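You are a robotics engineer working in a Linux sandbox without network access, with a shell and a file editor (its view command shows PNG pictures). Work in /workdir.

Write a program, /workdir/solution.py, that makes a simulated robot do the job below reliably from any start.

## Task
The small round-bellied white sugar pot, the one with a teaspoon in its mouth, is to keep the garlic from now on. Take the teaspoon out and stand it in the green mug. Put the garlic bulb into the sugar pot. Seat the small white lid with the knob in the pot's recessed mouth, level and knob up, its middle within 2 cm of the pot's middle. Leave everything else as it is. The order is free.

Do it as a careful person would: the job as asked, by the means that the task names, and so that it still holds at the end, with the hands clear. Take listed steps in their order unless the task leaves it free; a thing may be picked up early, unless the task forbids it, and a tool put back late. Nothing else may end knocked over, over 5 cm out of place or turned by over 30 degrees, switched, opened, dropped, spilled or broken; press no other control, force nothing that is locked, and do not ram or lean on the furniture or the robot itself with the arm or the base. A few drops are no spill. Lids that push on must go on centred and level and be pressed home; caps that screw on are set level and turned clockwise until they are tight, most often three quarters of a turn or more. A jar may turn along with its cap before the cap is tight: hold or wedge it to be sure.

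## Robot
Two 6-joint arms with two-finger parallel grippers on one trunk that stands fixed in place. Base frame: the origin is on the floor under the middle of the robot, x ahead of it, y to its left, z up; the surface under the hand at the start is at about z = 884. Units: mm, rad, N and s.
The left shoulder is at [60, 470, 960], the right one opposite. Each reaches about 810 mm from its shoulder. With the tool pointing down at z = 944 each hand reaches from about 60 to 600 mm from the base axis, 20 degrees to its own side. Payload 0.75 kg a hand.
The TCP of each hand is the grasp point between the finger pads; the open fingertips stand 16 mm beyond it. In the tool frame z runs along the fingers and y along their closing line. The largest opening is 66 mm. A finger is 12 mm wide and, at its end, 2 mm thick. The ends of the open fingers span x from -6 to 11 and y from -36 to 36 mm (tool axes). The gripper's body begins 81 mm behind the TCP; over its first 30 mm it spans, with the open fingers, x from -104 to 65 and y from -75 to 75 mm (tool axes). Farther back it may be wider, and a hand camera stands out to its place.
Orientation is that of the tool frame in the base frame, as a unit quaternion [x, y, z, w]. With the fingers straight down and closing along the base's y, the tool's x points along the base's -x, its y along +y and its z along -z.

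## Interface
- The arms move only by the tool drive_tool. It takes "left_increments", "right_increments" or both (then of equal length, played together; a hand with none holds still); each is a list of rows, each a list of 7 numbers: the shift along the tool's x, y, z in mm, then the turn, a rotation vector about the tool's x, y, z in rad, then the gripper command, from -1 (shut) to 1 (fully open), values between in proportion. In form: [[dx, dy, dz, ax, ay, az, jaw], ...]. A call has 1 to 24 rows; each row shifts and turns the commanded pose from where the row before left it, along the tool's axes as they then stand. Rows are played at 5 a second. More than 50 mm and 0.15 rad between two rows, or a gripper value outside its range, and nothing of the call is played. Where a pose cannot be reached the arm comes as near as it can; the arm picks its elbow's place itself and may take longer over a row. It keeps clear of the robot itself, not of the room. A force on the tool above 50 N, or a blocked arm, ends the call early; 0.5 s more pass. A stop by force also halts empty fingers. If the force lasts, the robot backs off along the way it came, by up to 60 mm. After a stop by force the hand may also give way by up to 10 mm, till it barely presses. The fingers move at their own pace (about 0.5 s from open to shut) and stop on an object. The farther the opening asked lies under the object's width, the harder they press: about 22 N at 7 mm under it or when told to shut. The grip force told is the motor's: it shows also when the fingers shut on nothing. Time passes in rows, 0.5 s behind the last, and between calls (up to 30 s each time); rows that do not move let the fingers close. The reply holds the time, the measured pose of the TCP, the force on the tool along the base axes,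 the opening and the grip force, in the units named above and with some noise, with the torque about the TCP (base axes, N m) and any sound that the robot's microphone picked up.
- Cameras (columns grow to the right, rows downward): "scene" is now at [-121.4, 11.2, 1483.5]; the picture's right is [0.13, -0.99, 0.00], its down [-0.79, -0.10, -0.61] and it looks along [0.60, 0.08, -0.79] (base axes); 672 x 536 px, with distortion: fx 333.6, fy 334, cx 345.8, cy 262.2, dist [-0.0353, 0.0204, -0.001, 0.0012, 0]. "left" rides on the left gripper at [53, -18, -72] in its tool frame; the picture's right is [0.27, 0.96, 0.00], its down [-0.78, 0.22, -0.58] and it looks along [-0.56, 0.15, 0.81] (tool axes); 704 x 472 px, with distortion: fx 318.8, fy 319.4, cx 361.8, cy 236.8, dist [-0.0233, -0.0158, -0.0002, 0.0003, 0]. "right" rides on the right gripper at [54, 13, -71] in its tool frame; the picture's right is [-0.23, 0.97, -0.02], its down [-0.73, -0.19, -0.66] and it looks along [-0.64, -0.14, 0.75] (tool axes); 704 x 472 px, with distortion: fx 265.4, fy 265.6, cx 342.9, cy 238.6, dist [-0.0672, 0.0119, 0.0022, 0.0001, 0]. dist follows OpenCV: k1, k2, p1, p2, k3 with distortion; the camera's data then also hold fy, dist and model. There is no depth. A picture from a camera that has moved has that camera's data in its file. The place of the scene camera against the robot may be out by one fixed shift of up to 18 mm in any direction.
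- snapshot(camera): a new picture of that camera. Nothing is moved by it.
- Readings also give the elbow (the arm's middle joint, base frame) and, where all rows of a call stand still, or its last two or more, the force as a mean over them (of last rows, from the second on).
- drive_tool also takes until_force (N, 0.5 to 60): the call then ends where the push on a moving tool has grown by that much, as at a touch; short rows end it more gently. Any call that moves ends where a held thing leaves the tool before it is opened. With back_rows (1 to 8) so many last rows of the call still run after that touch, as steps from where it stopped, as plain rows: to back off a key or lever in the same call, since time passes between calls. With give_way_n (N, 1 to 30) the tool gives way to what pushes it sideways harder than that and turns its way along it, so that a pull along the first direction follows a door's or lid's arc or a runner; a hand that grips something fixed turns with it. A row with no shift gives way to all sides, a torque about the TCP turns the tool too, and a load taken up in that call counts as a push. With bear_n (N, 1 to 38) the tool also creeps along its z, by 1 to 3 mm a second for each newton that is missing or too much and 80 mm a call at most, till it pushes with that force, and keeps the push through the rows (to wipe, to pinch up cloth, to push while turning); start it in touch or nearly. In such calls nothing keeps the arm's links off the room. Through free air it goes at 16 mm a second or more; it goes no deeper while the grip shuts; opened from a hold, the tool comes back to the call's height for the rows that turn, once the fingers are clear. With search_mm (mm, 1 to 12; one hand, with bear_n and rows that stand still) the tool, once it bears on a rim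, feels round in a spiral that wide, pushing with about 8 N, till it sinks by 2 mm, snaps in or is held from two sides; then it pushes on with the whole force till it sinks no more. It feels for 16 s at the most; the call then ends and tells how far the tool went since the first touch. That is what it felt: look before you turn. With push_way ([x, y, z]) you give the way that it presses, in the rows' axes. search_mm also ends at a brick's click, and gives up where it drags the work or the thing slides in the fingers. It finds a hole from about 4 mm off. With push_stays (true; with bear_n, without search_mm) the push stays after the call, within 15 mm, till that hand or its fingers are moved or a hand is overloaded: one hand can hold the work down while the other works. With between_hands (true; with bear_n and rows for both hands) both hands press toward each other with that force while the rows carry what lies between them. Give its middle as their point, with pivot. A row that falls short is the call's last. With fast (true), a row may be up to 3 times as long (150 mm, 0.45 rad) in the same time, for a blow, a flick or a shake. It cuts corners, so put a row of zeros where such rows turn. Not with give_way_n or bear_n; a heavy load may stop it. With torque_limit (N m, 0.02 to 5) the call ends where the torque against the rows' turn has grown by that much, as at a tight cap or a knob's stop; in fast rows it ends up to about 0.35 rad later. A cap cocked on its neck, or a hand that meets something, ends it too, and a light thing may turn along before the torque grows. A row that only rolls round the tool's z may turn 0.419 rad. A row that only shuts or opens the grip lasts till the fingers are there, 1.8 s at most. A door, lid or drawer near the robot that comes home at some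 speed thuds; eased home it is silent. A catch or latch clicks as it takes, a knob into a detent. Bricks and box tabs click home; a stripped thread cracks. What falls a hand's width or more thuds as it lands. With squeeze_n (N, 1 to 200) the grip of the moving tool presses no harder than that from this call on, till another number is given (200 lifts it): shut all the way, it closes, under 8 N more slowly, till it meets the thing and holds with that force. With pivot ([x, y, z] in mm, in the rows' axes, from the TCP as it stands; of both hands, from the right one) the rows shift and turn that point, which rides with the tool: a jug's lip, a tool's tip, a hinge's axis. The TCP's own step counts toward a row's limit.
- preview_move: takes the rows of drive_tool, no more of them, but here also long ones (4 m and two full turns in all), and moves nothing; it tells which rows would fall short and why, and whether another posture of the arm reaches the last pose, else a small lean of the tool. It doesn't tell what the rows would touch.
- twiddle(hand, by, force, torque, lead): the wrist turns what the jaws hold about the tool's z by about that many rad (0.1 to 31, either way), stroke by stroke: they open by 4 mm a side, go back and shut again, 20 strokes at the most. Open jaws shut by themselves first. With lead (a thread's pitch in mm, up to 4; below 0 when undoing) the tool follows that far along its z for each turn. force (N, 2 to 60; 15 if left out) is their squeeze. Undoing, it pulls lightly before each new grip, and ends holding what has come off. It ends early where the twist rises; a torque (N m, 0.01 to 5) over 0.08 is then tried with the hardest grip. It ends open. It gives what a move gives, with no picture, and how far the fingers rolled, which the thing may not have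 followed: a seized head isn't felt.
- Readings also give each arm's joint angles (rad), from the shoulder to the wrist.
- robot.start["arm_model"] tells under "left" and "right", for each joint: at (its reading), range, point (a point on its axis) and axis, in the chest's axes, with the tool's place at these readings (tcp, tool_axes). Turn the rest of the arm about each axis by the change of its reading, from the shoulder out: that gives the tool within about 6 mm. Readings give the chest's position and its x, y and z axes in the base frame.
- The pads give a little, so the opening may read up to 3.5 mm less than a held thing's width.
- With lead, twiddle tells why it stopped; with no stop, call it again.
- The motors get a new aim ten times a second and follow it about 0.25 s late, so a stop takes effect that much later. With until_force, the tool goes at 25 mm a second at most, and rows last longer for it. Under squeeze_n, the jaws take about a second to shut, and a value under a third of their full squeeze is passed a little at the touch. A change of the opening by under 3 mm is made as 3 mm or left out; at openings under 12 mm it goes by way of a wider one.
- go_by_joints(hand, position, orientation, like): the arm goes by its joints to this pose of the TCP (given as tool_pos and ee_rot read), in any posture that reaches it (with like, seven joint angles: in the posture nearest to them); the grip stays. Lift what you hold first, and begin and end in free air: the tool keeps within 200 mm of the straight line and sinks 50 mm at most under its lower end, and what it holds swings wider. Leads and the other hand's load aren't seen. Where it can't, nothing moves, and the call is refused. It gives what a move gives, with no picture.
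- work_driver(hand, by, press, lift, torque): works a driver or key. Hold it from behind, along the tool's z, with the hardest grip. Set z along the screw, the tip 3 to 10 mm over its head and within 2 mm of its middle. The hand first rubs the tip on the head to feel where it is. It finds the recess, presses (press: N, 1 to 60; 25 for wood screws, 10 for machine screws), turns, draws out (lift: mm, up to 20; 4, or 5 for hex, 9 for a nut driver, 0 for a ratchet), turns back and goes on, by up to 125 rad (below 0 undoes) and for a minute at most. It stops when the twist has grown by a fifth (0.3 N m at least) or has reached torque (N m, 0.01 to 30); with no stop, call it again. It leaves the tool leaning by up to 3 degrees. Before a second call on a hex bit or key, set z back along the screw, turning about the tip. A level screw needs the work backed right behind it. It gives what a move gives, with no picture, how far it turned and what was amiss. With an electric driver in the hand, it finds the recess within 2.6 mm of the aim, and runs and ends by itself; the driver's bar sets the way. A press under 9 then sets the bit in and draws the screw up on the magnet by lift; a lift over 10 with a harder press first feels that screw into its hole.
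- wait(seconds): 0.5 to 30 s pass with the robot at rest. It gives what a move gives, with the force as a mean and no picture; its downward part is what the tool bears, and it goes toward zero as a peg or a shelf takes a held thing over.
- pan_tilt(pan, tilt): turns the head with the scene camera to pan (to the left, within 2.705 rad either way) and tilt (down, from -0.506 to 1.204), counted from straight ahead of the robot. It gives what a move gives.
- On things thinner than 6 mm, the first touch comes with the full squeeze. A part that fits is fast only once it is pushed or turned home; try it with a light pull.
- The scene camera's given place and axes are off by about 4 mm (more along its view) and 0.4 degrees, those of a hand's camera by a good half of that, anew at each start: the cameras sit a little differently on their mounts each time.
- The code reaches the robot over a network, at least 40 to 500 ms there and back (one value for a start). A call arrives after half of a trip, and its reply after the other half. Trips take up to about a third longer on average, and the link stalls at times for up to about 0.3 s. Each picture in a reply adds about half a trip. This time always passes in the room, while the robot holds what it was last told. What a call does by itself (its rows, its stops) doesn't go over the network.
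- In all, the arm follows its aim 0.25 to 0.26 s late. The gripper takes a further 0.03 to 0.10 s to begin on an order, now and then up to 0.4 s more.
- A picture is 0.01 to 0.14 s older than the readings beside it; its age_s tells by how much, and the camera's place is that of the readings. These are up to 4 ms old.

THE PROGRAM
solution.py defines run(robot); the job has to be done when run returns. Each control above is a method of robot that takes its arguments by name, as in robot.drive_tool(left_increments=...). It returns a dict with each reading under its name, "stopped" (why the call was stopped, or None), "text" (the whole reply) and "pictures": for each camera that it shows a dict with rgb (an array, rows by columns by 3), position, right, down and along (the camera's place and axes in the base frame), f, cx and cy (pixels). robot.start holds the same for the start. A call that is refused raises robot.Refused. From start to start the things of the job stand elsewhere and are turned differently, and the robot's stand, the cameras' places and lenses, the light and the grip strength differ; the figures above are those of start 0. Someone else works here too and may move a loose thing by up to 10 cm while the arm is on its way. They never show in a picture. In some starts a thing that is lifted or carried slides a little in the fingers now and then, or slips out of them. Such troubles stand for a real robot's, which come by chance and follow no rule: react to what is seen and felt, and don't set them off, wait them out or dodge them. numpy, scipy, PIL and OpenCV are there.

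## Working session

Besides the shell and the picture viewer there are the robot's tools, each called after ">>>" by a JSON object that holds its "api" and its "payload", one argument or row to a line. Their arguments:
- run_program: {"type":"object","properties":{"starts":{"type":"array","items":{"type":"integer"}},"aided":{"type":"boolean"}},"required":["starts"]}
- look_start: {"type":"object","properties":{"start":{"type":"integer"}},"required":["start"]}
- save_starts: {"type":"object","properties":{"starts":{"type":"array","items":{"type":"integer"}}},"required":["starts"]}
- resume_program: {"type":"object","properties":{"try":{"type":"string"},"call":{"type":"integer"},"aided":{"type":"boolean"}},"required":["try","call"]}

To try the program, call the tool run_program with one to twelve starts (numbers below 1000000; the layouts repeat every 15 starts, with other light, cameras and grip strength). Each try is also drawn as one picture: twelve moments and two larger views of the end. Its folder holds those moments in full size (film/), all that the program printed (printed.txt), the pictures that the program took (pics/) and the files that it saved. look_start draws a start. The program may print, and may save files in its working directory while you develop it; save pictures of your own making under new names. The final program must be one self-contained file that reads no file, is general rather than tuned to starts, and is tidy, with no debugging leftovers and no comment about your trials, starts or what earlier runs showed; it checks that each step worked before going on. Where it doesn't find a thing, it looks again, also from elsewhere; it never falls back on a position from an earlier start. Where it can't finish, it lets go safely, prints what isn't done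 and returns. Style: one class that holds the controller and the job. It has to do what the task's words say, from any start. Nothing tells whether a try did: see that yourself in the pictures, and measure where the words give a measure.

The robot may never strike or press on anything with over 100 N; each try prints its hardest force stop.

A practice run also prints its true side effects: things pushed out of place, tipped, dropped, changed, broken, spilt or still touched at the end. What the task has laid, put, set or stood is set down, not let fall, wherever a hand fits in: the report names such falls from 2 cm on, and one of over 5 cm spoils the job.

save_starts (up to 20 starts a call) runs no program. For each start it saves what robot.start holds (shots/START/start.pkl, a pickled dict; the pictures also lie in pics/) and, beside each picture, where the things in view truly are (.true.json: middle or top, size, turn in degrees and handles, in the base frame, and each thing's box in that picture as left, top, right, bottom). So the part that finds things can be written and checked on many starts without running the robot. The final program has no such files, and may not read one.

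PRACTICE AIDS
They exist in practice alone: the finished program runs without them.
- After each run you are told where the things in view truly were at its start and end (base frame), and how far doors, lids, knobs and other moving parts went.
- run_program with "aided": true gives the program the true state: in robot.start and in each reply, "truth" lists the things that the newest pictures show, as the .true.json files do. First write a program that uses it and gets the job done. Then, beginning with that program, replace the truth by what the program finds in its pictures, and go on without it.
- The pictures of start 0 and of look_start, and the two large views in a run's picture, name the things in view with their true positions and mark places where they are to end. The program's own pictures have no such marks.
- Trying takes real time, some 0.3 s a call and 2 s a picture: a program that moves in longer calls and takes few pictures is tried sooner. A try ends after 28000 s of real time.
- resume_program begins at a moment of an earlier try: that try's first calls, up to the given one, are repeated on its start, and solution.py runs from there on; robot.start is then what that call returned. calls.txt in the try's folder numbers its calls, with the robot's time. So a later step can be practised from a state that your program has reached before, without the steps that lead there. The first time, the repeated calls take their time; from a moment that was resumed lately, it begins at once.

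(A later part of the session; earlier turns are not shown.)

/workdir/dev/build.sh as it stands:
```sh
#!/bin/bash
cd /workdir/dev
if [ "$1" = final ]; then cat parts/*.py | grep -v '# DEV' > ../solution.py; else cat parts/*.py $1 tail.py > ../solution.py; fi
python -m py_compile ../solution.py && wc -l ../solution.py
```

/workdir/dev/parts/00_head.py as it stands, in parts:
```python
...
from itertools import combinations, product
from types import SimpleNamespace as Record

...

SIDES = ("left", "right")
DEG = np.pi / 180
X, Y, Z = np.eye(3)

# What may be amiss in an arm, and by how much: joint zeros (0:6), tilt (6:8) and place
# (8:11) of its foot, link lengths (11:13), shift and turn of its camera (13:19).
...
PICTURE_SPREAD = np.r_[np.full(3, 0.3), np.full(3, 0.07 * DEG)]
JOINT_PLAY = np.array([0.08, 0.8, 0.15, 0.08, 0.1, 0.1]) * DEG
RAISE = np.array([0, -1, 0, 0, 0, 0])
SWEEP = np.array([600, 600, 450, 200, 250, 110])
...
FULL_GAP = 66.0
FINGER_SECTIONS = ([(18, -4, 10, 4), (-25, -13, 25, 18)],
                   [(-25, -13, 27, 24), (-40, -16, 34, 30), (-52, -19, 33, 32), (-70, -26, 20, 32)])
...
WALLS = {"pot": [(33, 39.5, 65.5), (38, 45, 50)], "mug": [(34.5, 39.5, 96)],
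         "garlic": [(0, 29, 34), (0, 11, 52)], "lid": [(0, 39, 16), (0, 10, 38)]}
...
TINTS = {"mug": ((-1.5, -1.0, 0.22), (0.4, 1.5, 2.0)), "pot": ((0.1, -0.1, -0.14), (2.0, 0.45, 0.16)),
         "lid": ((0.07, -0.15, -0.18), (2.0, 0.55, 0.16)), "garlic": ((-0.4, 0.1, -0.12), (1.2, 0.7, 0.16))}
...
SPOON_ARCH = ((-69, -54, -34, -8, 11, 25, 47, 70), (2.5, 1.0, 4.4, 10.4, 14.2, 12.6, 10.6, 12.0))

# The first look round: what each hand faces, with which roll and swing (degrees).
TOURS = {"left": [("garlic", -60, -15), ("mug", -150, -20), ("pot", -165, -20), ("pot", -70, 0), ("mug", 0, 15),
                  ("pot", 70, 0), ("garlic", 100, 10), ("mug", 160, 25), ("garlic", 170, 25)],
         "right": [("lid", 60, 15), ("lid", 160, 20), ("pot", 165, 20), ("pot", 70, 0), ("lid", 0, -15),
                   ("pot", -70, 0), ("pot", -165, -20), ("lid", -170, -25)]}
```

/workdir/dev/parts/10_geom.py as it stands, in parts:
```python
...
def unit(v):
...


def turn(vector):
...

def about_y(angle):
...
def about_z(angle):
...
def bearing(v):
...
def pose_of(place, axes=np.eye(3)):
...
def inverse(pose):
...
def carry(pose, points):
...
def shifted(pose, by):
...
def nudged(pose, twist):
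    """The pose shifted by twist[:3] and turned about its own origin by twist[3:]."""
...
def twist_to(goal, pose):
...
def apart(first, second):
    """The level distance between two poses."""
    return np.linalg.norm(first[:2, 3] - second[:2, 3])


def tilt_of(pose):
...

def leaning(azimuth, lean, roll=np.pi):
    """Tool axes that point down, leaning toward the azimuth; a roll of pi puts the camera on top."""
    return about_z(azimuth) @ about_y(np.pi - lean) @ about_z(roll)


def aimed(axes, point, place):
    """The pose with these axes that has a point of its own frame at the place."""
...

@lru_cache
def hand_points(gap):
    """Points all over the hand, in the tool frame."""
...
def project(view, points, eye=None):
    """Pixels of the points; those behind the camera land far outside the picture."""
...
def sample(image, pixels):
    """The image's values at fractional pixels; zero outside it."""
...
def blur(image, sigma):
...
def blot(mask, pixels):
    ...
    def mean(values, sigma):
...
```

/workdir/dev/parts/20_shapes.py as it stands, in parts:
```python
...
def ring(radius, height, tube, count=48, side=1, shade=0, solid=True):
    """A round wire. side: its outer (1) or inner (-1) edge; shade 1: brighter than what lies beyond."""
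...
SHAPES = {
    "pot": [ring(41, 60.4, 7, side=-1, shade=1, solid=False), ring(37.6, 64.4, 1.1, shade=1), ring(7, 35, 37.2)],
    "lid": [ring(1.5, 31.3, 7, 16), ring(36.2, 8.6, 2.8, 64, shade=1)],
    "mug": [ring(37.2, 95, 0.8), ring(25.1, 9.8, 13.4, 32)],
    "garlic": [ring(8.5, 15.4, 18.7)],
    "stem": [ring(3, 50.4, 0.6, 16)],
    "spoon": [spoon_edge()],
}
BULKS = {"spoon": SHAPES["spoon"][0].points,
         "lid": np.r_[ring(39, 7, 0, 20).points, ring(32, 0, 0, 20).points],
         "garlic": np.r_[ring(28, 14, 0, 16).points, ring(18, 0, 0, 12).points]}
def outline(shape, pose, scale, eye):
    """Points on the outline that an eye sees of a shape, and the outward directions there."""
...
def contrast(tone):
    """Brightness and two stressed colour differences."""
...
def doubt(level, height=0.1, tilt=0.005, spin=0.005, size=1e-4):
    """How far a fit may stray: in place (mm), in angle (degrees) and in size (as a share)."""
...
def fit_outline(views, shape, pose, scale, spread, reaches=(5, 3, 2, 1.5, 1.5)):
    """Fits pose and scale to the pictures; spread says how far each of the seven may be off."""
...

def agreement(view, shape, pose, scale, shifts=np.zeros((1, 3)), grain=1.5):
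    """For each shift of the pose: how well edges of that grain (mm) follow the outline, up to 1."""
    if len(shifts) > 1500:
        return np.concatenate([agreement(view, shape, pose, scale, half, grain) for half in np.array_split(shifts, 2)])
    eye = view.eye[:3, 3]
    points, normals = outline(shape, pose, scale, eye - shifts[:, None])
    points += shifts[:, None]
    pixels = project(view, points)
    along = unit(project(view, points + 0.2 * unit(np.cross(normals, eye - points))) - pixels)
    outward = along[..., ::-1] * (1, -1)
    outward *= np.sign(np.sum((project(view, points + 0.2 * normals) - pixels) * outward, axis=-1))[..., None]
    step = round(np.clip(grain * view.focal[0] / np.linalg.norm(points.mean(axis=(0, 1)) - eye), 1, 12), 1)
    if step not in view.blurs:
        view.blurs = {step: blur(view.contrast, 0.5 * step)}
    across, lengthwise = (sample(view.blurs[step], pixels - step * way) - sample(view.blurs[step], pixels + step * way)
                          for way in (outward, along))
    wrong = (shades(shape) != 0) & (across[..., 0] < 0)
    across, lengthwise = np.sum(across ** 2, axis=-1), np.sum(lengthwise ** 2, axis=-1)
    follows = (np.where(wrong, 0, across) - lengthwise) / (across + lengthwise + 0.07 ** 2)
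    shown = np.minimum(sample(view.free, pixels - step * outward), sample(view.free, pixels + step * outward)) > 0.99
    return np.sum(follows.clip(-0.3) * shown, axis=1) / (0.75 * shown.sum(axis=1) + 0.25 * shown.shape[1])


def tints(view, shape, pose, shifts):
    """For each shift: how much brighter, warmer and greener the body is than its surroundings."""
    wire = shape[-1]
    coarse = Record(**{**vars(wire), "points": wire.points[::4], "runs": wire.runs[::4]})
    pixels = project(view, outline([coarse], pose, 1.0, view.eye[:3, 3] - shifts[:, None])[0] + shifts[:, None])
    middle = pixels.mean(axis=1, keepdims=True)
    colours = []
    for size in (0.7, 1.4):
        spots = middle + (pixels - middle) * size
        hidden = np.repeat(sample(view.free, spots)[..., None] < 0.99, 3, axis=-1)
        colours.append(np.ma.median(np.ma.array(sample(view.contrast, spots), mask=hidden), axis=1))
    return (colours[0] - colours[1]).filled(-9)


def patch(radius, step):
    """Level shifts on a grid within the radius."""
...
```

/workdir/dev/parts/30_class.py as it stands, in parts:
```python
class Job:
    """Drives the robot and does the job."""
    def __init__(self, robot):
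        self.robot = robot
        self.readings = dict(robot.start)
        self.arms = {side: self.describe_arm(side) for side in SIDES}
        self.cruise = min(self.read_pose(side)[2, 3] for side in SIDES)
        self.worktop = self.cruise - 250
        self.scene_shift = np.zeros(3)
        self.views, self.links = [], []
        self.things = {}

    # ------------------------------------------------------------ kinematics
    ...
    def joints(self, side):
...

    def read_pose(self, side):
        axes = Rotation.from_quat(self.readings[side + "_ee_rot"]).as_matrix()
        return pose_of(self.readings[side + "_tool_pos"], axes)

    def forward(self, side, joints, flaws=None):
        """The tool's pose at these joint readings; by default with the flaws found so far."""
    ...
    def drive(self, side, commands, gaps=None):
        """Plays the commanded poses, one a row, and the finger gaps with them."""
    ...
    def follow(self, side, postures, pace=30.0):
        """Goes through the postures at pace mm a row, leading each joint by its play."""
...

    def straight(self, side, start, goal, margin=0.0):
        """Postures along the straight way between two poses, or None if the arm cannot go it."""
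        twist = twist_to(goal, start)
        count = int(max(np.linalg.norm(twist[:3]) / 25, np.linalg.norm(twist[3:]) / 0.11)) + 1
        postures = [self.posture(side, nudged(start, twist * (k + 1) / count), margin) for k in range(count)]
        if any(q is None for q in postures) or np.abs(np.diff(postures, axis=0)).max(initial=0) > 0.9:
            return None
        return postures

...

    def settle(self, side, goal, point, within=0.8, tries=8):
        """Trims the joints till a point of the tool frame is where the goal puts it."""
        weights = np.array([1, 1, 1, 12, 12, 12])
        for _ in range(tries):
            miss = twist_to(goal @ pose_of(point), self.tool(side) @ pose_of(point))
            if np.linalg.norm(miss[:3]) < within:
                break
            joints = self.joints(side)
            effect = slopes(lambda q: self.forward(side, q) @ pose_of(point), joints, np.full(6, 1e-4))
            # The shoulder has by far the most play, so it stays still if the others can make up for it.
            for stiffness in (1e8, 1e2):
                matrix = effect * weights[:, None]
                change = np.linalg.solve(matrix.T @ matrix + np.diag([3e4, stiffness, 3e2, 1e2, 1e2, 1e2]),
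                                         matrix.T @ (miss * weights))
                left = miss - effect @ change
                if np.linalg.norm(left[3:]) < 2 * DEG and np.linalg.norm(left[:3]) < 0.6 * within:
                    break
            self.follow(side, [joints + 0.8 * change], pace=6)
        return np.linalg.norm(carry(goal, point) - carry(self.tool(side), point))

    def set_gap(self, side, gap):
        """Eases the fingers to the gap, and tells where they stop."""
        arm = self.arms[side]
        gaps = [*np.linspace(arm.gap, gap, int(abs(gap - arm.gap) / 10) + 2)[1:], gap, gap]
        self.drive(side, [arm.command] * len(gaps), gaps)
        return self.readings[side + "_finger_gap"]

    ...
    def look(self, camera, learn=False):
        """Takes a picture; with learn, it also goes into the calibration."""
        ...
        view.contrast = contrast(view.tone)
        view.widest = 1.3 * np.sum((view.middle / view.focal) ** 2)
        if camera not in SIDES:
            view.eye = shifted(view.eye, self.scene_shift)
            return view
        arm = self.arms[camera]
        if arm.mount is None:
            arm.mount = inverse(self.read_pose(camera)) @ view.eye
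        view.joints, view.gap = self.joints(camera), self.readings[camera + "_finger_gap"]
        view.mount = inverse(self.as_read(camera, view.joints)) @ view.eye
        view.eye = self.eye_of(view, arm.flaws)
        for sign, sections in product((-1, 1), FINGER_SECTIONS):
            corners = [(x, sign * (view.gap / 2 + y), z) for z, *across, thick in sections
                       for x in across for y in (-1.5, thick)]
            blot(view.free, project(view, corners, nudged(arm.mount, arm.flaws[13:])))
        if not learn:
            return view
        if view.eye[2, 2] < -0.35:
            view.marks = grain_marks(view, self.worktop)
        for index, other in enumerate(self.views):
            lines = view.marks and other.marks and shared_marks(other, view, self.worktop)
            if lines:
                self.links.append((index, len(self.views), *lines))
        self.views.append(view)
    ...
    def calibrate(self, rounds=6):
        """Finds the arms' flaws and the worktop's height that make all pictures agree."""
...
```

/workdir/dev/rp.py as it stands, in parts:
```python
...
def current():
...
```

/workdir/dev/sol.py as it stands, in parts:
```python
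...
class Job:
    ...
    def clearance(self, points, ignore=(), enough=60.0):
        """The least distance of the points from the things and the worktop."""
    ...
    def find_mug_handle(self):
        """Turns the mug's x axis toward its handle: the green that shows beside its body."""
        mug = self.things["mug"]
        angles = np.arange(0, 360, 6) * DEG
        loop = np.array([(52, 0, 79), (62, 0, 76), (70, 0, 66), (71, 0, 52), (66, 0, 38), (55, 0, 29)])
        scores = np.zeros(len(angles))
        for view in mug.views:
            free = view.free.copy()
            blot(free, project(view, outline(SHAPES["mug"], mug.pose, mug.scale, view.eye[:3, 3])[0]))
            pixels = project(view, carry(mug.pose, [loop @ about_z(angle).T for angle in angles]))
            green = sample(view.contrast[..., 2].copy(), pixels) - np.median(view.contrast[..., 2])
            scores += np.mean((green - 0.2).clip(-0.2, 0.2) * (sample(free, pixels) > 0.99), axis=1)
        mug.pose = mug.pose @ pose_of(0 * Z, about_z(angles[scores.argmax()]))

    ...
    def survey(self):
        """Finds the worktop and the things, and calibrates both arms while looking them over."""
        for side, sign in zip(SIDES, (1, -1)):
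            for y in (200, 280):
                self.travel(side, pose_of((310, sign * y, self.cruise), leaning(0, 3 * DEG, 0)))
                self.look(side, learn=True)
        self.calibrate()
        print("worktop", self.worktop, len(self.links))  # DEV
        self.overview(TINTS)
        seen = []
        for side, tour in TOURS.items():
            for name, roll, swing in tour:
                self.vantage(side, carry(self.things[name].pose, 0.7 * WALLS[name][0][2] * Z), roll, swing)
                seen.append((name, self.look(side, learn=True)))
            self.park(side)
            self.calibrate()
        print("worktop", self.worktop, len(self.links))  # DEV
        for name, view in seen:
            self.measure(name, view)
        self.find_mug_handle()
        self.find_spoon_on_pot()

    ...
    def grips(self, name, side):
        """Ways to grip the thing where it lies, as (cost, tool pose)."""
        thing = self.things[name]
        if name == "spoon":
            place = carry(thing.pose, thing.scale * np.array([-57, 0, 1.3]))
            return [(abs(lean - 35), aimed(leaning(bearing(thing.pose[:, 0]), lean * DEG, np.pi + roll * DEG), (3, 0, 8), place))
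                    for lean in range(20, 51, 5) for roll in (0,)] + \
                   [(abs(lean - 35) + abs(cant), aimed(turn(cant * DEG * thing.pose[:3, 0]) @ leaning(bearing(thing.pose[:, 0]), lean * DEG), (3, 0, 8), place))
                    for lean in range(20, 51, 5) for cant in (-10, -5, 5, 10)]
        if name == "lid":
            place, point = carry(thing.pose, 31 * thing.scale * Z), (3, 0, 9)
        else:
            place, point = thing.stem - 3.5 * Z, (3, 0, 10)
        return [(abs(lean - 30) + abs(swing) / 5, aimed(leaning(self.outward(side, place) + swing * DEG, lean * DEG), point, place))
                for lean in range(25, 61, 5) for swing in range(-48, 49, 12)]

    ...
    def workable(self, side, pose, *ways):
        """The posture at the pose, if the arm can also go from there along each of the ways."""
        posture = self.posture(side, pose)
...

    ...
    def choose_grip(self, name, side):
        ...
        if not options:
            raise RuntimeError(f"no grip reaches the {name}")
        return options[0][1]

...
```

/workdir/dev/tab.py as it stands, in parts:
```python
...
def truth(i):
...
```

```bash
cd /workdir/dev; python - <<'E'
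p='parts/00_head.py';s=open(p).read()
s=s.replace("JOINT_PLAY = np.array([0.08, 0.8, 0.15,","JOINT_PLAY = np.array([0.08, 0.8, 0.2,")
s+='''
# For each thing to be moved: where it is to end, the point of it that the hand steers, the
# finger gaps that show it is held, how far above its place it waits, and how far the fingers open.
STEPS = {"spoon": Record(goal="mug", core=(24, 0, 8), widths=(2.5, 11), rise=108, loosen=22),
         "garlic": Record(goal="pot", core=(0, 0, 16), widths=(38, 62), rise=34, loosen=4.5),
         "lid": Record(goal="pot", core=(0, 0, 0), widths=(13, 23), rise=28, loosen=16)}
PINCH = np.array([3.0, 0, 9])
'''
open(p,'w').write(s)
p='parts/10_geom.py';s=open(p).read()
s=s.replace('''def leaning(''','''def swung(start, end):
    """The shortest turn that takes one direction to another."""
    return turn(unit(np.cross(start, end)) * np.arccos(np.clip(unit(start) @ unit(end), -1, 1)))


def all_round(step):
    return [about_z(angle * DEG) for angle in range(0, 360, step)]


def leaning(''')
s=s.replace('''    return np.linalg.norm(first[:2, 3] - second[:2, 3])''','''    return np.linalg.norm(first[:2] - second[:2])''').replace("between two poses.\"\"\"\n    return np.linalg.norm(first[:2] -","between two places.\"\"\"\n    return np.linalg.norm(first[:2] -")
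open(p,'w').write(s)
p='parts/20_shapes.py';s=open(p).read()
s=s.replace('''    "stem": [ring(3, 50.4, 0.6, 16)],\n''','')
s=s.replace('''def tints(''','''def best_fit(views, shape, poses, shifts, scale, leeway):
    """Tries each pose at each shift, and fits the likeliest to the views: (agreement, pose)."""
    found = []
    for pose in poses:
        tried, scores = shifts, np.zeros(len(shifts))
        for view in views:
            scores += agreement(view, shape, pose, scale, tried, 2.2)
            keep = np.argsort(-scores)[:len(tried) // 4 + 30]
            tried, scores = tried[keep], scores[keep]
        found.append((scores[0], shifted(pose, tried[0])))
    fits = [fit_outline(views, shape, pose, scale, leeway)[0] for _, pose in sorted(found, key=first_of)[-6:]]
    return max(((np.mean([agreement(view, shape, pose, scale) for view in views]), pose) for pose in fits), key=first_of)


def tints(''').replace("grain=1.5):","grain=1.2):")
open(p,'w').write(s)
p='parts/00_head.py';s=open(p).read()
s=s.replace("from types import","from operator import itemgetter\nfrom types import").replace("X, Y, Z = np.eye(3)\n","X, Y, Z = np.eye(3)\nfirst_of = itemgetter(0)\n").replace('SIDES = ("left", "right")\n','SIDES = ("left", "right")\nOTHER = {"left": "right", "right": "left"}\n')
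open(p,'w').write(s)
p='parts/30_class.py';s=open(p).read()
s=s.replace('''        self.things = {}
''','''        self.first_scene, self.spare_places = None, []
        # A thing is on the "worktop", on the pot's "rim", in the "pot" or "mug", in a hand, or lost (None).
        self.things = {name: Record(where=None, pose=None, scale=1.0, views=[], leeway=doubt(3), hold=None)
                       for name in SHAPES}
''')
s=s.replace("within=0.8, tries=8):","within=1.0, tries=6):")
s=s.replace('''        return np.linalg.norm(carry(goal, point) - carry(self.tool(side), point))
''','''        print("  settled", _, carry(goal, point) - carry(self.tool(side), point))  # DEV
''')
s=s.replace('''        for sign, sections in product((-1, 1), FINGER_SECTIONS):
            corners = [(x, sign * (view.gap / 2 + y), z) for z, *across, thick in sections
                       for x in across for y in (-1.5, thick)]
            blot(view.free, project(view, corners, nudged(arm.mount, arm.flaws[13:])))
''','''        for side, sign, sections in product(SIDES, (-1, 1), FINGER_SECTIONS):
            corners = carry(self.tool(side), [(x, sign * (self.gap(side) / 2 + y), z) for z, *across, thick in sections
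                                              for x in across for y in (-1.5, thick)])
            if side == camera or carry(inverse(view.eye), corners)[:, 2].min() > 30:
                blot(view.free, project(view, corners))
''')
s=s.replace('self.readings[camera + "_finger_gap"]','self.gap(camera)').replace('return self.readings[side + "_finger_gap"]','return self.gap(side)')
s=s.replace('''    def read_pose(''','''    def gap(self, side):
        return self.readings[side + "_finger_gap"]

    def read_pose(''')
s=s.replace('''        gaps = [*np.linspace(arm.gap, gap, int(abs(gap - arm.gap) / 10) + 2)[1:], gap, gap]
        self.drive(side, [arm.command] * len(gaps), gaps)''','''        gaps = [*np.linspace(now, gap, int(abs(gap - now) / 12) + 2)[1:], gap, gap]
        self.drive(side, [self.arms[side].command] * len(gaps), np.clip(gaps, 0, FULL_GAP))''').replace('''where they stop."""
        arm = self.arms[side]
''','''where they stop."""
        now = self.gap(side)
''')
open(p,'w').write(s)
E
cat > parts/40_plan.py <<'E'

    # ------------------------------------------------------------ keeping clear

    def place_of(self, name):
        return self.things[name].pose[:3, 3]

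    def outward(self, side, place):
        return bearing(place - self.arms[side].shoulder)

    def held_by(self, side):
        return [name for name, thing in self.things.items() if thing.where == side]

    def bulk(self, side):
        """Points of the hand and of what it holds, in the tool frame."""
        loads = [carry(self.things[name].hold, BULKS[name]) for name in self.held_by(side)]
        return np.concatenate([hand_points(round(self.gap(side))), *loads])

    def walls(self, side, ignore=None):
        """All that this hand must keep clear of, as rows of (x, y, inner radius, outer radius, top)."""
        rows = [(0, 0, 0, 1e4, self.worktop)]
        rows += [(x, y, 0, 30, z + 30) for x, y, z in carry(self.tool(OTHER[side]), self.bulk(OTHER[side])[::5])]
        for name, thing in self.things.items():
            if name == ignore or thing.where in (None, *SIDES) or (name, thing.where) == ("garlic", "pot"):
                continue
            x, y, z = thing.pose[:3, 3]
            if name == "spoon":
                rows += [(*point[:2], 0, 4, point[2] + 1) for point in carry(thing.pose, BULKS[name][::2])]
            elif tilt_of(thing.pose) > 15 * DEG:
                x, y, z = carry(thing.pose, 16 * Z)
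                rows.append((x, y, 0, WALLS[name][0][1] + 4, z + 30))
            else:
                rows += [(x, y, inner, outer, z + top) for inner, outer, top in thing.scale * np.array(WALLS[name])]
            if name == "mug":
                rows += [(*carry(thing.pose, out * X)[:2], 0, 13, z + 86) for out in (50, 67)]
            spoon = self.things["spoon"]
            if name in ("pot", "mug") and spoon.where is None and spoon.pose is not None:
                rows.append((x, y, 0, 60, z + 135))
        return np.array(rows)

    def travel(self, side, goal, pace=35.0):
        """Goes to a pose through free air, by way of raised postures if something is in between."""
        start, end = self.joints(side), self.posture(side, goal, 0.0)
        if end is None:
            raise RuntimeError(f"the {side} arm cannot reach {goal[:3, 3].round()}")
        points, walls = self.bulk(side), self.walls(side)

        def room(postures):
            return min(clearance(carry(self.forward(side, q), points), walls) for q in postures)

        wanted, routes = min(room([start, end]) - 1, 30), []
        for first, last in sorted(product((0, 3, 6, 10, 15, 22), repeat=2), key=sum):
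            route = [(q + lift * DEG * RAISE).clip(*(self.arms[side].limits + (0.02, -0.02)).T)
                     for q, lift in ((start, 0), (start, first), (end, last), (end, 0))]
            legs = [np.linspace(a, b, int(np.abs(b - a) @ SWEEP / 20) + 2) for a, b in zip(route, route[1:])]
            routes.append((room(np.concatenate(legs)), route[1:]))
            if routes[-1][0] >= wanted:
                break
        least, route = max(routes, key=first_of)
        if least < min(wanted - 4, 8):
            raise RuntimeError(f"the {side} arm has no clear way to {goal[:3, 3].round()}")
        self.follow(side, route, pace)

    def carry_low(self, side, goal):
        """Carries the load only as high as it must, so that it has not far to fall if it slips."""
        start, points, walls = self.tool(side), self.bulk(side), self.walls(side)
        twist = twist_to(goal, start)
        wanted = min(15, *(clearance(carry(pose, points), walls) - 1 for pose in (start, goal)))
        shares = np.linspace(0, 1, int(max(np.hypot(*twist[:2]) / 12, np.linalg.norm(twist[3:]) / 0.1)) + 3)
        routes = []
        for bow in (0, 30, -30, 60, -60):
            poses = [shifted(nudged(start, twist * share), bow * np.sin(np.pi * share) * unit(np.cross(Z, twist[:3]))
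                             + (min(twist[2], 0) - twist[2] * share) * Z) for share in shares]
            rises = np.array([next((rise for rise in range(0, 160, 5)
                                    if clearance(carry(pose, points) + rise * Z, walls) >= wanted), 999.0)
                              for pose in poses], float)
            rises[[0, -1]] = max(-twist[2], 0), max(twist[2], 0)
            ramp = np.max(rises - 22 * (len(shares) - 1) * np.abs(shares - shares[:, None]), axis=1)
            poses = [shifted(pose, rise * Z) for pose, rise in zip(poses, ramp)] + [goal]
            postures = [self.posture(side, pose, 0.0) for pose in poses]
            if unbroken([self.joints(side), *postures]):
                routes.append((ramp.mean() + abs(bow) / 5, postures))
        if not routes:
            return self.travel(side, goal, 20)
        self.follow(side, min(routes, key=first_of)[1], 26)

    def park(self, side):
        place = np.r_[self.arms[side].shoulder[:2] + (240, 0), self.worktop + 270]
        if np.linalg.norm(self.tool(side)[:3, 3] - place) > 30:
            self.travel(side, pose_of(place, leaning(0, 10 * DEG, 0)), 45)

    def vantage(self, side, place, roll, swing=0, lean=30, distance=90):
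        """Brings the hand to where its camera faces the place, as nearly as asked (angles in degrees)."""
        points, walls = self.bulk(side), self.walls(side)
        changes = product((0, 8, 16, 24, 32, -10, -20), (0, -12, 12, -25, 25), (0, 20, 45, 80, 130, 200))
        for more_lean, more_swing, farther in sorted(changes, key=lambda c: abs(c[0]) + abs(c[1]) + c[2] / 3):
            axes = leaning(self.outward(side, place) + (swing + more_swing) * DEG, (lean + more_lean) * DEG, roll * DEG)
            pose = aimed(axes, (25 - 0.36 * (distance + farther), 0, distance + farther), place)
            if (self.posture(side, pose) is not None and clearance(carry(pose, points), walls) > 36
                    and carry(pose, points)[:, 2].min() > self.worktop + 85):
                self.travel(side, pose)
                return True
        return False
E
python - <<'E'
p='/workdir/dev/parts/10_geom.py';s=open(p).read()
s=s.replace('''@lru_cache''','''def clearance(points, walls):
    """The least distance of the points from round walls; below zero inside one."""
    out = np.hypot(points[:, :1] - walls[:, 0], points[:, 1:2] - walls[:, 1])
    beside, above = np.maximum(out - walls[:, 3], walls[:, 2] - out), points[:, 2:] - walls[:, 4]
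    return np.min(np.hypot(beside.clip(0), above.clip(0)) + np.minimum(np.maximum(beside, above), 0))


def unbroken(postures):
    """Whether all postures exist and follow on from each other without a flip of the wrist."""
    return all(q is not None for q in postures) and np.abs(np.diff(postures, axis=0)).max(initial=0) < 0.8


@lru_cache''')
open(p,'w').write(s)
p='/workdir/dev/parts/30_class.py';s=open(p).read()
a=s.index('    def straight(');b=s.index('    def settle(')
s=s[:a]+'''    def straight(self, side, goal):
        """Postures along the straight way to a pose, or None if the arm cannot go it."""
        start = self.tool(side)
        twist = twist_to(goal, start)
        count = int(max(np.linalg.norm(twist[:3]) / 25, np.linalg.norm(twist[3:]) / 0.11)) + 1
        postures = [self.posture(side, nudged(start, twist * (k + 1) / count), 0.0) for k in range(count)]
        return postures if unbroken([self.joints(side), *postures]) else None

    def glide(self, side, goal, pace=12.0):
        postures = self.straight(side, goal)
        if postures is None:
            raise RuntimeError(f"the {side} arm has no straight way to {goal[:3, 3].round()}")
        self.follow(side, postures, pace)

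'''+s[b:]
open(p,'w').write(s)
E
cat > parts/50_see.py <<'E'

    # ------------------------------------------------------------ finding things

    def screened(self, view, names, mouth=None):
        """The view with these things blotted out, all but the mouth of one of them."""
        free, eye = view.free.copy(), view.eye[:3, 3]
        for name in names:
            thing = self.things[name]
            if thing.where == "worktop" and carry(inverse(view.eye), self.place_of(name))[2] > 60:
                pixels = project(view, outline(SHAPES[name], thing.pose, thing.scale, eye)[0])
                outside, around_mouth = np.ones((2, *free.shape), np.float32)
                blot(outside, pixels)
                if name == mouth:
                    blot(around_mouth, pixels[:len(SHAPES[name][0].points)])
                free *= cv2.erode(outside, None) + cv2.erode(1 - around_mouth, None)
        return Record(**{**vars(view), "free": free})

    def search(self, name, view, place, radius):
        """Where near the place the view best shows a thing standing on the worktop: (agreement, pose)."""
        pose, shifts = pose_of((*place[:2], self.worktop)), patch(radius, 4)
        shifts = shifts[(np.abs(place[:2] + shifts[:, :2] - WORK_MIDDLE[:2]) < WORK_SPAN).all(axis=1)]
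        others = [other for other in WALLS if other != name and self.things[other].where == "worktop"]
        view = self.screened(view, others)
        for other in others:
            gaps = np.linalg.norm(pose[:3, 3] + shifts - self.place_of(other), axis=1)
            shifts = shifts[gaps > WALLS[name][0][1] + WALLS[other][0][1] - 22]
        if len(shifts) and (view.camera == "scene" or name == "garlic"):
            tint = tints(view, SHAPES[name], pose, shifts)
            shifts = shifts[((tint > TINTS[name][0]) & (tint < TINTS[name][1])).all(axis=1)]
        if not len(shifts):
            return 0.0, pose
        scores = agreement(view, SHAPES[name], pose, 1.0, shifts, 3.2)
        return scores.max(), shifted(pose, shifts[scores.argmax()])

    def measure(self, name, view, radius=125):
        """Refines a thing's place by a hand's view, following it if it was moved. False if not seen."""
        thing, shape = self.things[name], SHAPES[name]
        seen = self.screened(view, [thing.where], thing.where) if name == "spoon" and thing.where in WALLS else view
        score, pose = best_fit([seen], shape, [thing.pose], patch(6, 2), thing.scale, doubt(4))
        if name in WALLS and thing.where == "worktop" and (score < 0.55 or not thing.views):
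            found = self.search(name, view, self.place_of(name), radius)[1]
            if tilt_of(thing.pose) < 15 * DEG:
                score, pose = max((score, pose), best_fit([view], shape, [found], patch(3, 2), thing.scale, doubt(4)),
                                  key=first_of)
        print("  measure", name, view.camera, pose[:3, 3], pose[:2, 3] - thing.pose[:2, 3], round(score, 2))  # DEV
        if score < 0.38:
            return False
        if apart(pose[:3, 3], self.place_of(name)) > 2.5:
            thing.pose, thing.views = pose, []
        thing.views = thing.views[-4:] + [seen]
        leeway = thing.leeway if len(thing.views) > 1 else doubt(3)
        thing.pose, thing.scale = fit_outline(thing.views, shape, thing.pose, thing.scale, leeway, (3, 2, 1.5))
        if name == "mug":
            self.find_mug_handle()
        return True

    def find_mug_handle(self):
        """Turns the mug's x axis toward its handle: the green that shows beside its body."""
        mug, turns = self.things["mug"], all_round(6)
        loop = np.array([(52, 0, 79), (62, 0, 76), (70, 0, 66), (71, 0, 52), (66, 0, 38), (55, 0, 29)])
        scores = np.zeros(len(turns))
        for view in mug.views:
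            pixels = project(view, self.place_of("mug") + [loop @ axes.T for axes in turns])
            green = sample(view.contrast, pixels)[..., 2] - np.median(view.contrast[..., 2])
            shown = sample(self.screened(view, ["mug"]).free, pixels) > 0.99
            scores += np.mean((green - 0.2).clip(-0.2, 0.2) * shown, axis=1)
        mug.pose = pose_of(self.place_of("mug"), turns[scores.argmax()])

    def lies(self, name, place, radius):
        """Ways in which a thing may lie near a place: (where, poses, shifts, leeway of the fit)."""
        ground = np.r_[place[:2], self.worktop]
        near = [vessel for vessel in ("pot", "mug") if name in STEPS and self.things[vessel].where
                and apart(place, self.place_of(vessel)) < radius + 60]
        faces = [np.eye(4), pose_of(12 * Z, about_y(-3 * DEG) @ turn(np.pi * X))]
        if name != "spoon":
            yield "worktop", [pose_of(ground)], patch(radius, 3), doubt(3, size=0.01)
        if name == "garlic":
            fallen = [aimed(axes @ about_y(135 * DEG), STEPS[name].core, ground + 24.3 * Z) for axes in all_round(30)]
            yield "worktop", fallen, patch(radius, 3), doubt(3, 0.5, spin=8)
        if name == "spoon":
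            flat = [pose_of(ground, axes) @ face for axes in all_round(5) for face in faces]
            yield "worktop", flat, patch(radius, 3), doubt(3, 1, 3, 4)
        for vessel in near:
            foot, (inner, _, top) = self.place_of(vessel), self.things[vessel].scale * np.array(WALLS[vessel][0])
            if name == "spoon":
                tip, chord = np.array([68, 0, 12]), np.array([98.0, 0, 7])
                leans = [aimed(swung(chord, (inner + out) * X + (9 - top) * Z) @ turn(spin * DEG * unit(chord)),
                               tip, (out, 0, 9)) for out in (-8, 6, 17, 27) for spin in (0, 90, 180, 270)]
                standing = [pose_of(foot, axes) @ lean for axes in all_round(9) for lean in leans]
                yield vessel, standing, patch(9, 3), doubt(4, 2, 8, 15)
                if vessel == "pot":
                    across = [shifted(pose, foot - ground + (top - 3) * Z) for pose in flat]
                    yield "rim", across, patch(30, 3), doubt(3, 2, 2, 4)
            elif (name, vessel) == ("garlic", "pot"):
                yield vessel, [pose_of(foot + 10 * Z)], patch(14, 2), doubt(3, 3)
            elif (name, vessel) == ("lid", "pot"):
                tilts = [np.eye(3)] + [turn(tilt * DEG * axes[0]) for tilt in (9, 18) for axes in all_round(45)]
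                yield vessel, [pose_of(foot + (top - 4) * Z, axes) for axes in tilts], patch(36, 3), doubt(3, 4, 8)

    def recognise(self, name, views, place, radius):
        """Finds how a thing lies near the place. False if the views don't show it."""
        thing, found = self.things[name], []
        for where, poses, shifts, leeway in self.lies(name, place, radius):
            seen = views
            if where == "worktop":
                seen = [self.screened(view, [other for other in WALLS if other != name]) for view in views]
            elif where in WALLS and name != "lid":
                seen = [self.screened(view, [where], where) for view in views]
            if (name, where) == ("garlic", "pot"):
                seen = [max(seen, key=lambda view: unit(view.eye[:3, 3] - poses[0][:3, 3])[2])]
            score, pose = best_fit(seen, SHAPES[name], poses, shifts, thing.scale, leeway)
            if name == "garlic":
                tint = [tints(view, SHAPES[name], pose, np.zeros((1, 3)))[0] for view in seen]
                print("    tint", np.array(tint).tolist() and np.round(tint, 2).ravel())  # DEV
                score *= where == "pot" or any(((t > TINTS[name][0]) & (t < TINTS[name][1])).all() for t in tint)
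            found.append((score, where, pose, seen, leeway))
        score, where, pose, seen, leeway = max(found, key=first_of)
        print("  recognise", name, [(f[1], round(float(f[0]), 2)) for f in found], pose[:3, 3] - self.worktop * Z, "tilt", round(tilt_of(pose) / DEG, 1))  # DEV
        if score < 0.4:
            return False
        thing.where, thing.pose, thing.views, thing.leeway = where, pose, seen, leeway
        return True

    def examine(self, name, place, radius, side=None):
        """Looks at a place from above and from the side, and tells whether the thing is there."""
        side = side or min(SIDES, key=lambda side: apart(place, self.arms[side].shoulder))
        self.park(OTHER[side])
        sign = np.copysign(1, self.arms[side].sense * self.joints(side)[5])
        views = [self.look(side) for roll, swing in ((172, 12), (90, 0), (10, -12))
                 if self.vantage(side, place, sign * roll, sign * swing)]
        for vessel, view in product(("pot", "mug"), views):
            if self.things[vessel].where and apart(place, self.place_of(vessel)) < 90:
                self.measure(vessel, view, 20)
        return bool(views) and self.recognise(name, views, place, radius)

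    def overview(self):
        for side in SIDES:
            self.park(side)
        return self.look("scene")

    def greatest_change(self, view):
        """The place on the worktop where the scene most differs from its first picture, known things aside."""
        change = blur(view.tone - self.first_scene.tone, 0.9)
        change = np.linalg.norm(change - blur(change, 12), axis=-1)
        change *= cv2.erode(self.screened(view, WALLS).free * self.first_scene.free, np.ones((7, 7)))
        places = patch(560, 6) + WORK_MIDDLE + (self.worktop + 8) * Z
        places = places[(np.abs(places - WORK_MIDDLE)[:, :2] < WORK_SPAN).all(axis=1)]
        return places[sample(blur((change - 0.12).clip(0, 0.3), 9), project(view, places)).argmax()]

    def leads(self, name):
        """Places at which to look for a lost thing, the likeliest first, each with a radius."""
        view = self.overview()
        for guess in range(3):
            if name == "spoon":
                place, radius = self.greatest_change(view), 75
            else:
                place, radius = self.search(name, view, WORK_MIDDLE, 560)[1][:3, 3] + 30 * Z, 55
            print("  lead", name, place)  # DEV
            yield place, radius
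            blot(view.free, project(view, place + ring(55, 0, 0).points))
            for vessel in ("pot", "mug")[:1 + (name == "spoon")]:
                if guess == 0 and name in STEPS and self.things[vessel].where:
                    yield self.place_of(vessel) + 55 * Z, 120
        for x, y in product((-80, 70), range(-300, 301, 150)):
            yield WORK_MIDDLE + (x, y, self.worktop + 60), 110

    def find(self, name):
        self.things[name].where = None
        if not any(self.examine(name, *lead) for lead in self.leads(name)):
            raise LookupError(f"the {name} is nowhere to be seen")

    def survey(self):
        """Finds the worktop and the things, and calibrates both arms while looking them over."""
        for side, sign in zip(SIDES, (1, -1)):
            for y in (200, 280):
                self.travel(side, pose_of((310, sign * y, self.cruise), leaning(0, 3 * DEG, 0)))
                self.look(side, learn=True)
        self.calibrate()
        print("worktop", self.worktop, len(self.links))  # DEV
        self.readings.update(self.robot.pan_tilt(pan=0.0, tilt=0.8))
        scene = self.overview()
        for name in TINTS:
            score, self.things[name].pose = self.search(name, scene, WORK_MIDDLE, 560)
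            self.things[name].where = "worktop" if score > 0.2 else None
            print("scene", name, self.place_of(name), round(score, 2))  # DEV
        seen = []
        for side, tour in TOURS.items():
            seen += [(name, self.look(side, learn=True)) for name, roll, swing in tour
                     if self.vantage(side, self.place_of(name) + 0.7 * WALLS[name][0][2] * Z, roll, swing)]
            self.park(side)
            self.calibrate()
        print("worktop", self.worktop, len(self.links))  # DEV
        offsets = []
        for name in TINTS:
            thing = self.things[name]
            thing.pose[2, 3], thing.leeway = self.worktop, doubt(3, size=0.02)
            for view in (view for faced, view in seen if faced == name and thing.where):
                self.measure(name, view)
            thing.where = "worktop" if len(thing.views) > 1 else None
            if thing.where:
                offsets.append(self.place_of(name) - self.search(name, scene, self.place_of(name), 50)[1][:3, 3])
        self.scene_shift = np.median(offsets or [0 * Z], axis=0)
        print("scene shift", np.round(offsets, 1).tolist(), [round(float(t.scale), 3) for t in self.things.values()], "handle", bearing(self.things["mug"].pose[:, 0]) / DEG)  # DEV
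        scene.eye = shifted(scene.eye, self.scene_shift)
        for name in TINTS:
            if not self.things[name].where:
                self.find(name)
        self.first_scene = self.screened(scene, WALLS)
        blot(self.first_scene.free, project(scene, self.place_of("pot") + ring(78, 68, 0).points))
        self.spare_places = [first + share * (second - first) for share in np.linspace(0, 1, 7)
                             for first, second in combinations(map(self.place_of, WALLS), 2)]
        pot = self.things["pot"]
        self.things["spoon"].scale = pot.scale
        self.recognise("spoon", pot.views[-3:], self.place_of("pot"), 0)

    def check_scene(self):
        """Looks again at any standing thing that is no longer where it was."""
        view = self.overview()
        for name in TINTS:
            thing = self.things[name]
            if thing.where == "worktop" and tilt_of(thing.pose) < 15 * DEG:
                here = self.search(name, view, self.place_of(name), 12)[0]
                there, pose = self.search(name, view, self.place_of(name), 130)
                print("  check", name, round(here, 2), round(there, 2), pose[:2, 3] - thing.pose[:2, 3])  # DEV
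                if there > max(here + 0.12, 0.3):
                    thing.pose, thing.views = pose, []
                    if not self.examine(name, pose[:3, 3] + 35 * Z, 40):
                        self.find(name)
E
python - <<'E'
p='/workdir/dev/parts/00_head.py';s=open(p).read()
s=s.replace('''# The first look round''','''# The part of the worktop that the hands can reach: its middle, and its half sizes along x and y.
WORK_MIDDLE, WORK_SPAN = np.array([470.0, 0, 0]), np.array([260, 480])

# The first look round''')
open(p,'w').write(s)
E
cat > parts/60_job.py <<'E'

    # ------------------------------------------------------------ choosing grips

    def grips(self, name, side):
        """Ways to grip the thing where it lies, as (cost, tool pose)."""
        thing = self.things[name]
        if name == "spoon":
            for along, angle, roll, cant in product((-57, -46, -36, -27), range(-105, 106, 10), (0, np.pi), (0, 8, -8)):
                axes = thing.pose[:3, :3] @ turn(cant * DEG * X) @ about_y((90 + angle) * DEG) @ about_z(roll)
                pose = aimed(axes, PINCH, carry(thing.pose, thing.scale * np.r_[along, 0, np.interp(along, *SPOON_ARCH)]))
                lift = max(self.worktop - 0.5 - carry(pose, hand_points(FULL_GAP)[:8])[:, 2].min(), 0)
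                if abs(angle) > 30 and axes[2, 2] < -0.2 and lift < 6:
                    unseen = axes[:, 0] @ thing.pose[:3, 0] < 0
                    yield (abs(abs(angle) - 55) + abs(cant) + (57 + along) / 2 + 6 * lift + 25 * unseen,
                           shifted(pose, lift * Z))
            return
        place = carry(thing.pose, thing.scale * np.array({"lid": (0, 0, 31), "garlic": STEPS["garlic"].core}[name]))
        tipped = swung(Z, thing.pose[:3, 2]) if name == "lid" else np.eye(3)
        for lean, swing in product(range(15, 61, 5), range(-72, 73, 12)):
            axes = tipped @ leaning(self.outward(side, place) + swing * DEG, lean * DEG)
            yield abs(lean - 27) + abs(swing) / 5 + 30 * abs(axes[:, 1] @ thing.pose[:3, 2]), aimed(axes, PINCH, place)

    def settings(self, name, side):
        """Poses in which the thing may be let go at its goal, as (cost, pose)."""
        step = STEPS[name]
        foot, scale = self.place_of(step.goal), self.things[step.goal].scale
        if name == "spoon":
            return [(abs(abs(tilt) - 20), aimed(axes @ about_y((90 - tilt) * DEG), step.core,
                                                foot + (9.5 + 44.5 * scale * np.cos((tilt + 5) * DEG)) * Z))
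                    for axes in all_round(12) for tilt in (-20, -10, 0, 7, 14, 20)]
        if name == "lid":
            return [(0, pose_of(foot + 61 * scale * Z, axes)) for axes in all_round(6)]
        across = about_z(self.outward(side, foot))[:, 1]
        return [(2 * rise + tip, aimed(turn(-tip * DEG * across) @ axes @ self.things[name].pose[:3, :3], step.core,
                                       foot + (64 * scale + rise) * Z))
                for axes in all_round(8) for rise in range(0, 15, 2) for tip in (0, 10, 20)]

    def spare_settings(self, name, side):
        """Poses in which the thing may be laid on free worktop, as (cost, pose)."""
        walls = self.walls(side)[1:]
        for place, axes in product(self.spare_places, all_round(30)):
            pose = pose_of(place + 3 * Z, axes)
            if clearance(carry(pose, BULKS[name]), walls) > 30:
                askew = 1 - axes[:, 0] @ about_z(self.outward("left", place))[:, 0]
                yield abs(place[1] - 40) / 5 + 40 * askew * (name == "spoon"), pose

    def workable(self, side, pose, *ways):
        """The posture at the pose, if the arm can also go from there along each of the ways."""
        posture = self.posture(side, pose)
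        if posture is not None and all(unbroken([posture, self.posture(side, shifted(pose, way), 0.7)]) for way in ways):
            return posture
        return None

    def choose_setting(self, name, side, settings, hold, start, rise):
        """The cheapest setting that the arm reaches with the hand clear: (cost, pose), or None."""
        step, walls, best = STEPS[name], self.walls(side, name), None
        width = self.gap(side) if self.held_by(side) else step.widths[1] - 5
        for cost, pose in sorted(settings, key=first_of):
            if best and cost >= best[0]:
                break
            tool = pose @ inverse(hold)
            posture = self.workable(side, tool, rise * Z)
            if posture is None:
                continue
            cost += 4 * np.abs(posture - start)[3:].sum() + 10 * max(0.5 - posture[4], 0)
            if (not best or cost < best[0]) and clearance(carry(tool, hand_points(round(width + step.loosen))), walls) > 0:
                best = cost, pose
        return best

    def choose_grip(self, name, sides=SIDES):
        """The cheapest grip, if possible one from which the thing can go straight to its goal: (side, pose)."""
        thing, step, options = self.things[name], STEPS[name], []
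        for side in sides:
            walls, settings = self.walls(side, name), self.settings(name, side)
            handicap = apart(self.place_of(name), self.arms[side].shoulder) / 10
            for cost, pose in sorted(self.grips(name, side), key=first_of):
                if options and cost + handicap > min(options, key=first_of)[0]:
                    break
                posture = self.workable(side, pose, -65 * pose[:3, 2], self.way_out(name))
                if posture is None:
                    continue
                hand = carry(pose, hand_points(OPENING[name]))
                room = min(clearance(np.r_[hand, hand - 30 * pose[:3, 2], hand - 65 * pose[:3, 2]], walls[1:]),
                           clearance(hand[hand_points(OPENING[name])[:, 2] < -30], walls[:1]))
                if room > 3:
                    setting = self.choose_setting(name, side, settings, inverse(pose) @ thing.pose, posture, step.rise)
                    options.append((cost + handicap + 2 * max(15 - room, 0) + (setting[0] if setting else 200), side, pose))
        if not options:
            raise RuntimeError(f"no grip reaches the {name}")
        return min(options, key=first_of)[1:]

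    def way_out(self, name):
        """The lift that frees a thing from where it lies."""
        return (70 if (name, self.things[name].where) == ("spoon", "pot") else 22) * Z

    # ------------------------------------------------------------ handling

    def approach(self, name):
        """Brings the open fingers close to the thing, looking on the way: (side, the grip's pose)."""
        thing = self.things[name]
        for _ in range(4):
            side, pose = self.choose_grip(name)
            planned, hold = self.place_of(name), inverse(pose) @ thing.pose
            print("  grip", side, "lean", round(180 - tilt_of(pose) / DEG), self.posture(side, pose) / DEG)  # DEV
            self.park(OTHER[side])
            self.travel(side, shifted(pose, -65 * pose[:3, 2]))
            for near in (False, True):
                if near:
                    if OPENING[name] < FULL_GAP:
                        self.set_gap(side, OPENING[name])
                    self.glide(side, shifted(pose, -25 * pose[:3, 2]))
                if not self.measure(name, self.look(side)):
                    thing.where = None
                    raise RuntimeError(f"the {name} is not where it was")
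                pose = thing.pose @ inverse(hold)
                if apart(planned, self.place_of(name)) > 6:
                    self.withdraw(side)
                    break
            else:
                return side, pose
        raise RuntimeError(f"the {name} does not stay put")

    def pick_up(self, name):
        thing, step = self.things[name], STEPS[name]
        side, pose = self.approach(name)
        self.glide(side, shifted(pose, 5 * Z), 8)
        self.settle(side, pose, PINCH)
        lift, thing.where = self.way_out(name), None
        if not step.widths[0] < self.set_gap(side, 0) < step.widths[1]:
            raise RuntimeError(f"the fingers missed the {name}")
        print("  gap", self.gap(side))  # DEV
        thing.where, thing.hold = side, inverse(self.tool(side)) @ thing.pose
        self.glide(side, shifted(pose, lift), 8)
        return side

    def check_hold(self, name, side, views):
        """Measures how the thing now sits in the fingers, for it may have slid."""
        thing, tool = self.things[name], self.tool(side)
        pivot = pose_of(PINCH)
        poses = [tool @ nudged(pivot, np.r_[0 * Y, angle * DEG * Y]) @ inverse(pivot) @ thing.hold
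                 for angle in {"spoon": range(-40, 41, 2), "lid": range(-24, 25, 6), "garlic": [0]}[name]]
        leeway = doubt(2, 2) if name == "garlic" else doubt(2, 2, 3, 3)
        score, pose = best_fit(views, SHAPES[name], poses, patch(8, 2) @ tool[:3, [0, 2, 1]].T, thing.scale, leeway)
        print("  hold", round(score, 2), twist_to(inverse(tool) @ pose, thing.hold) / np.r_[1, 1, 1, DEG, DEG, DEG], self.gap(side))  # DEV
        if score > 0.25:
            thing.hold = inverse(tool) @ pose

    def deliver(self, name, side):
        """Carries the held thing over its goal, checks both with the two hands' cameras, and sets it in."""
        thing, step, watching = self.things[name], STEPS[name], False
        for _ in range(4):
            setting = self.choose_setting(name, side, self.settings(name, side), thing.hold, self.joints(side), step.rise)
            if setting is None:
                raise RuntimeError(f"this grip cannot bring the {name} to the {step.goal}")
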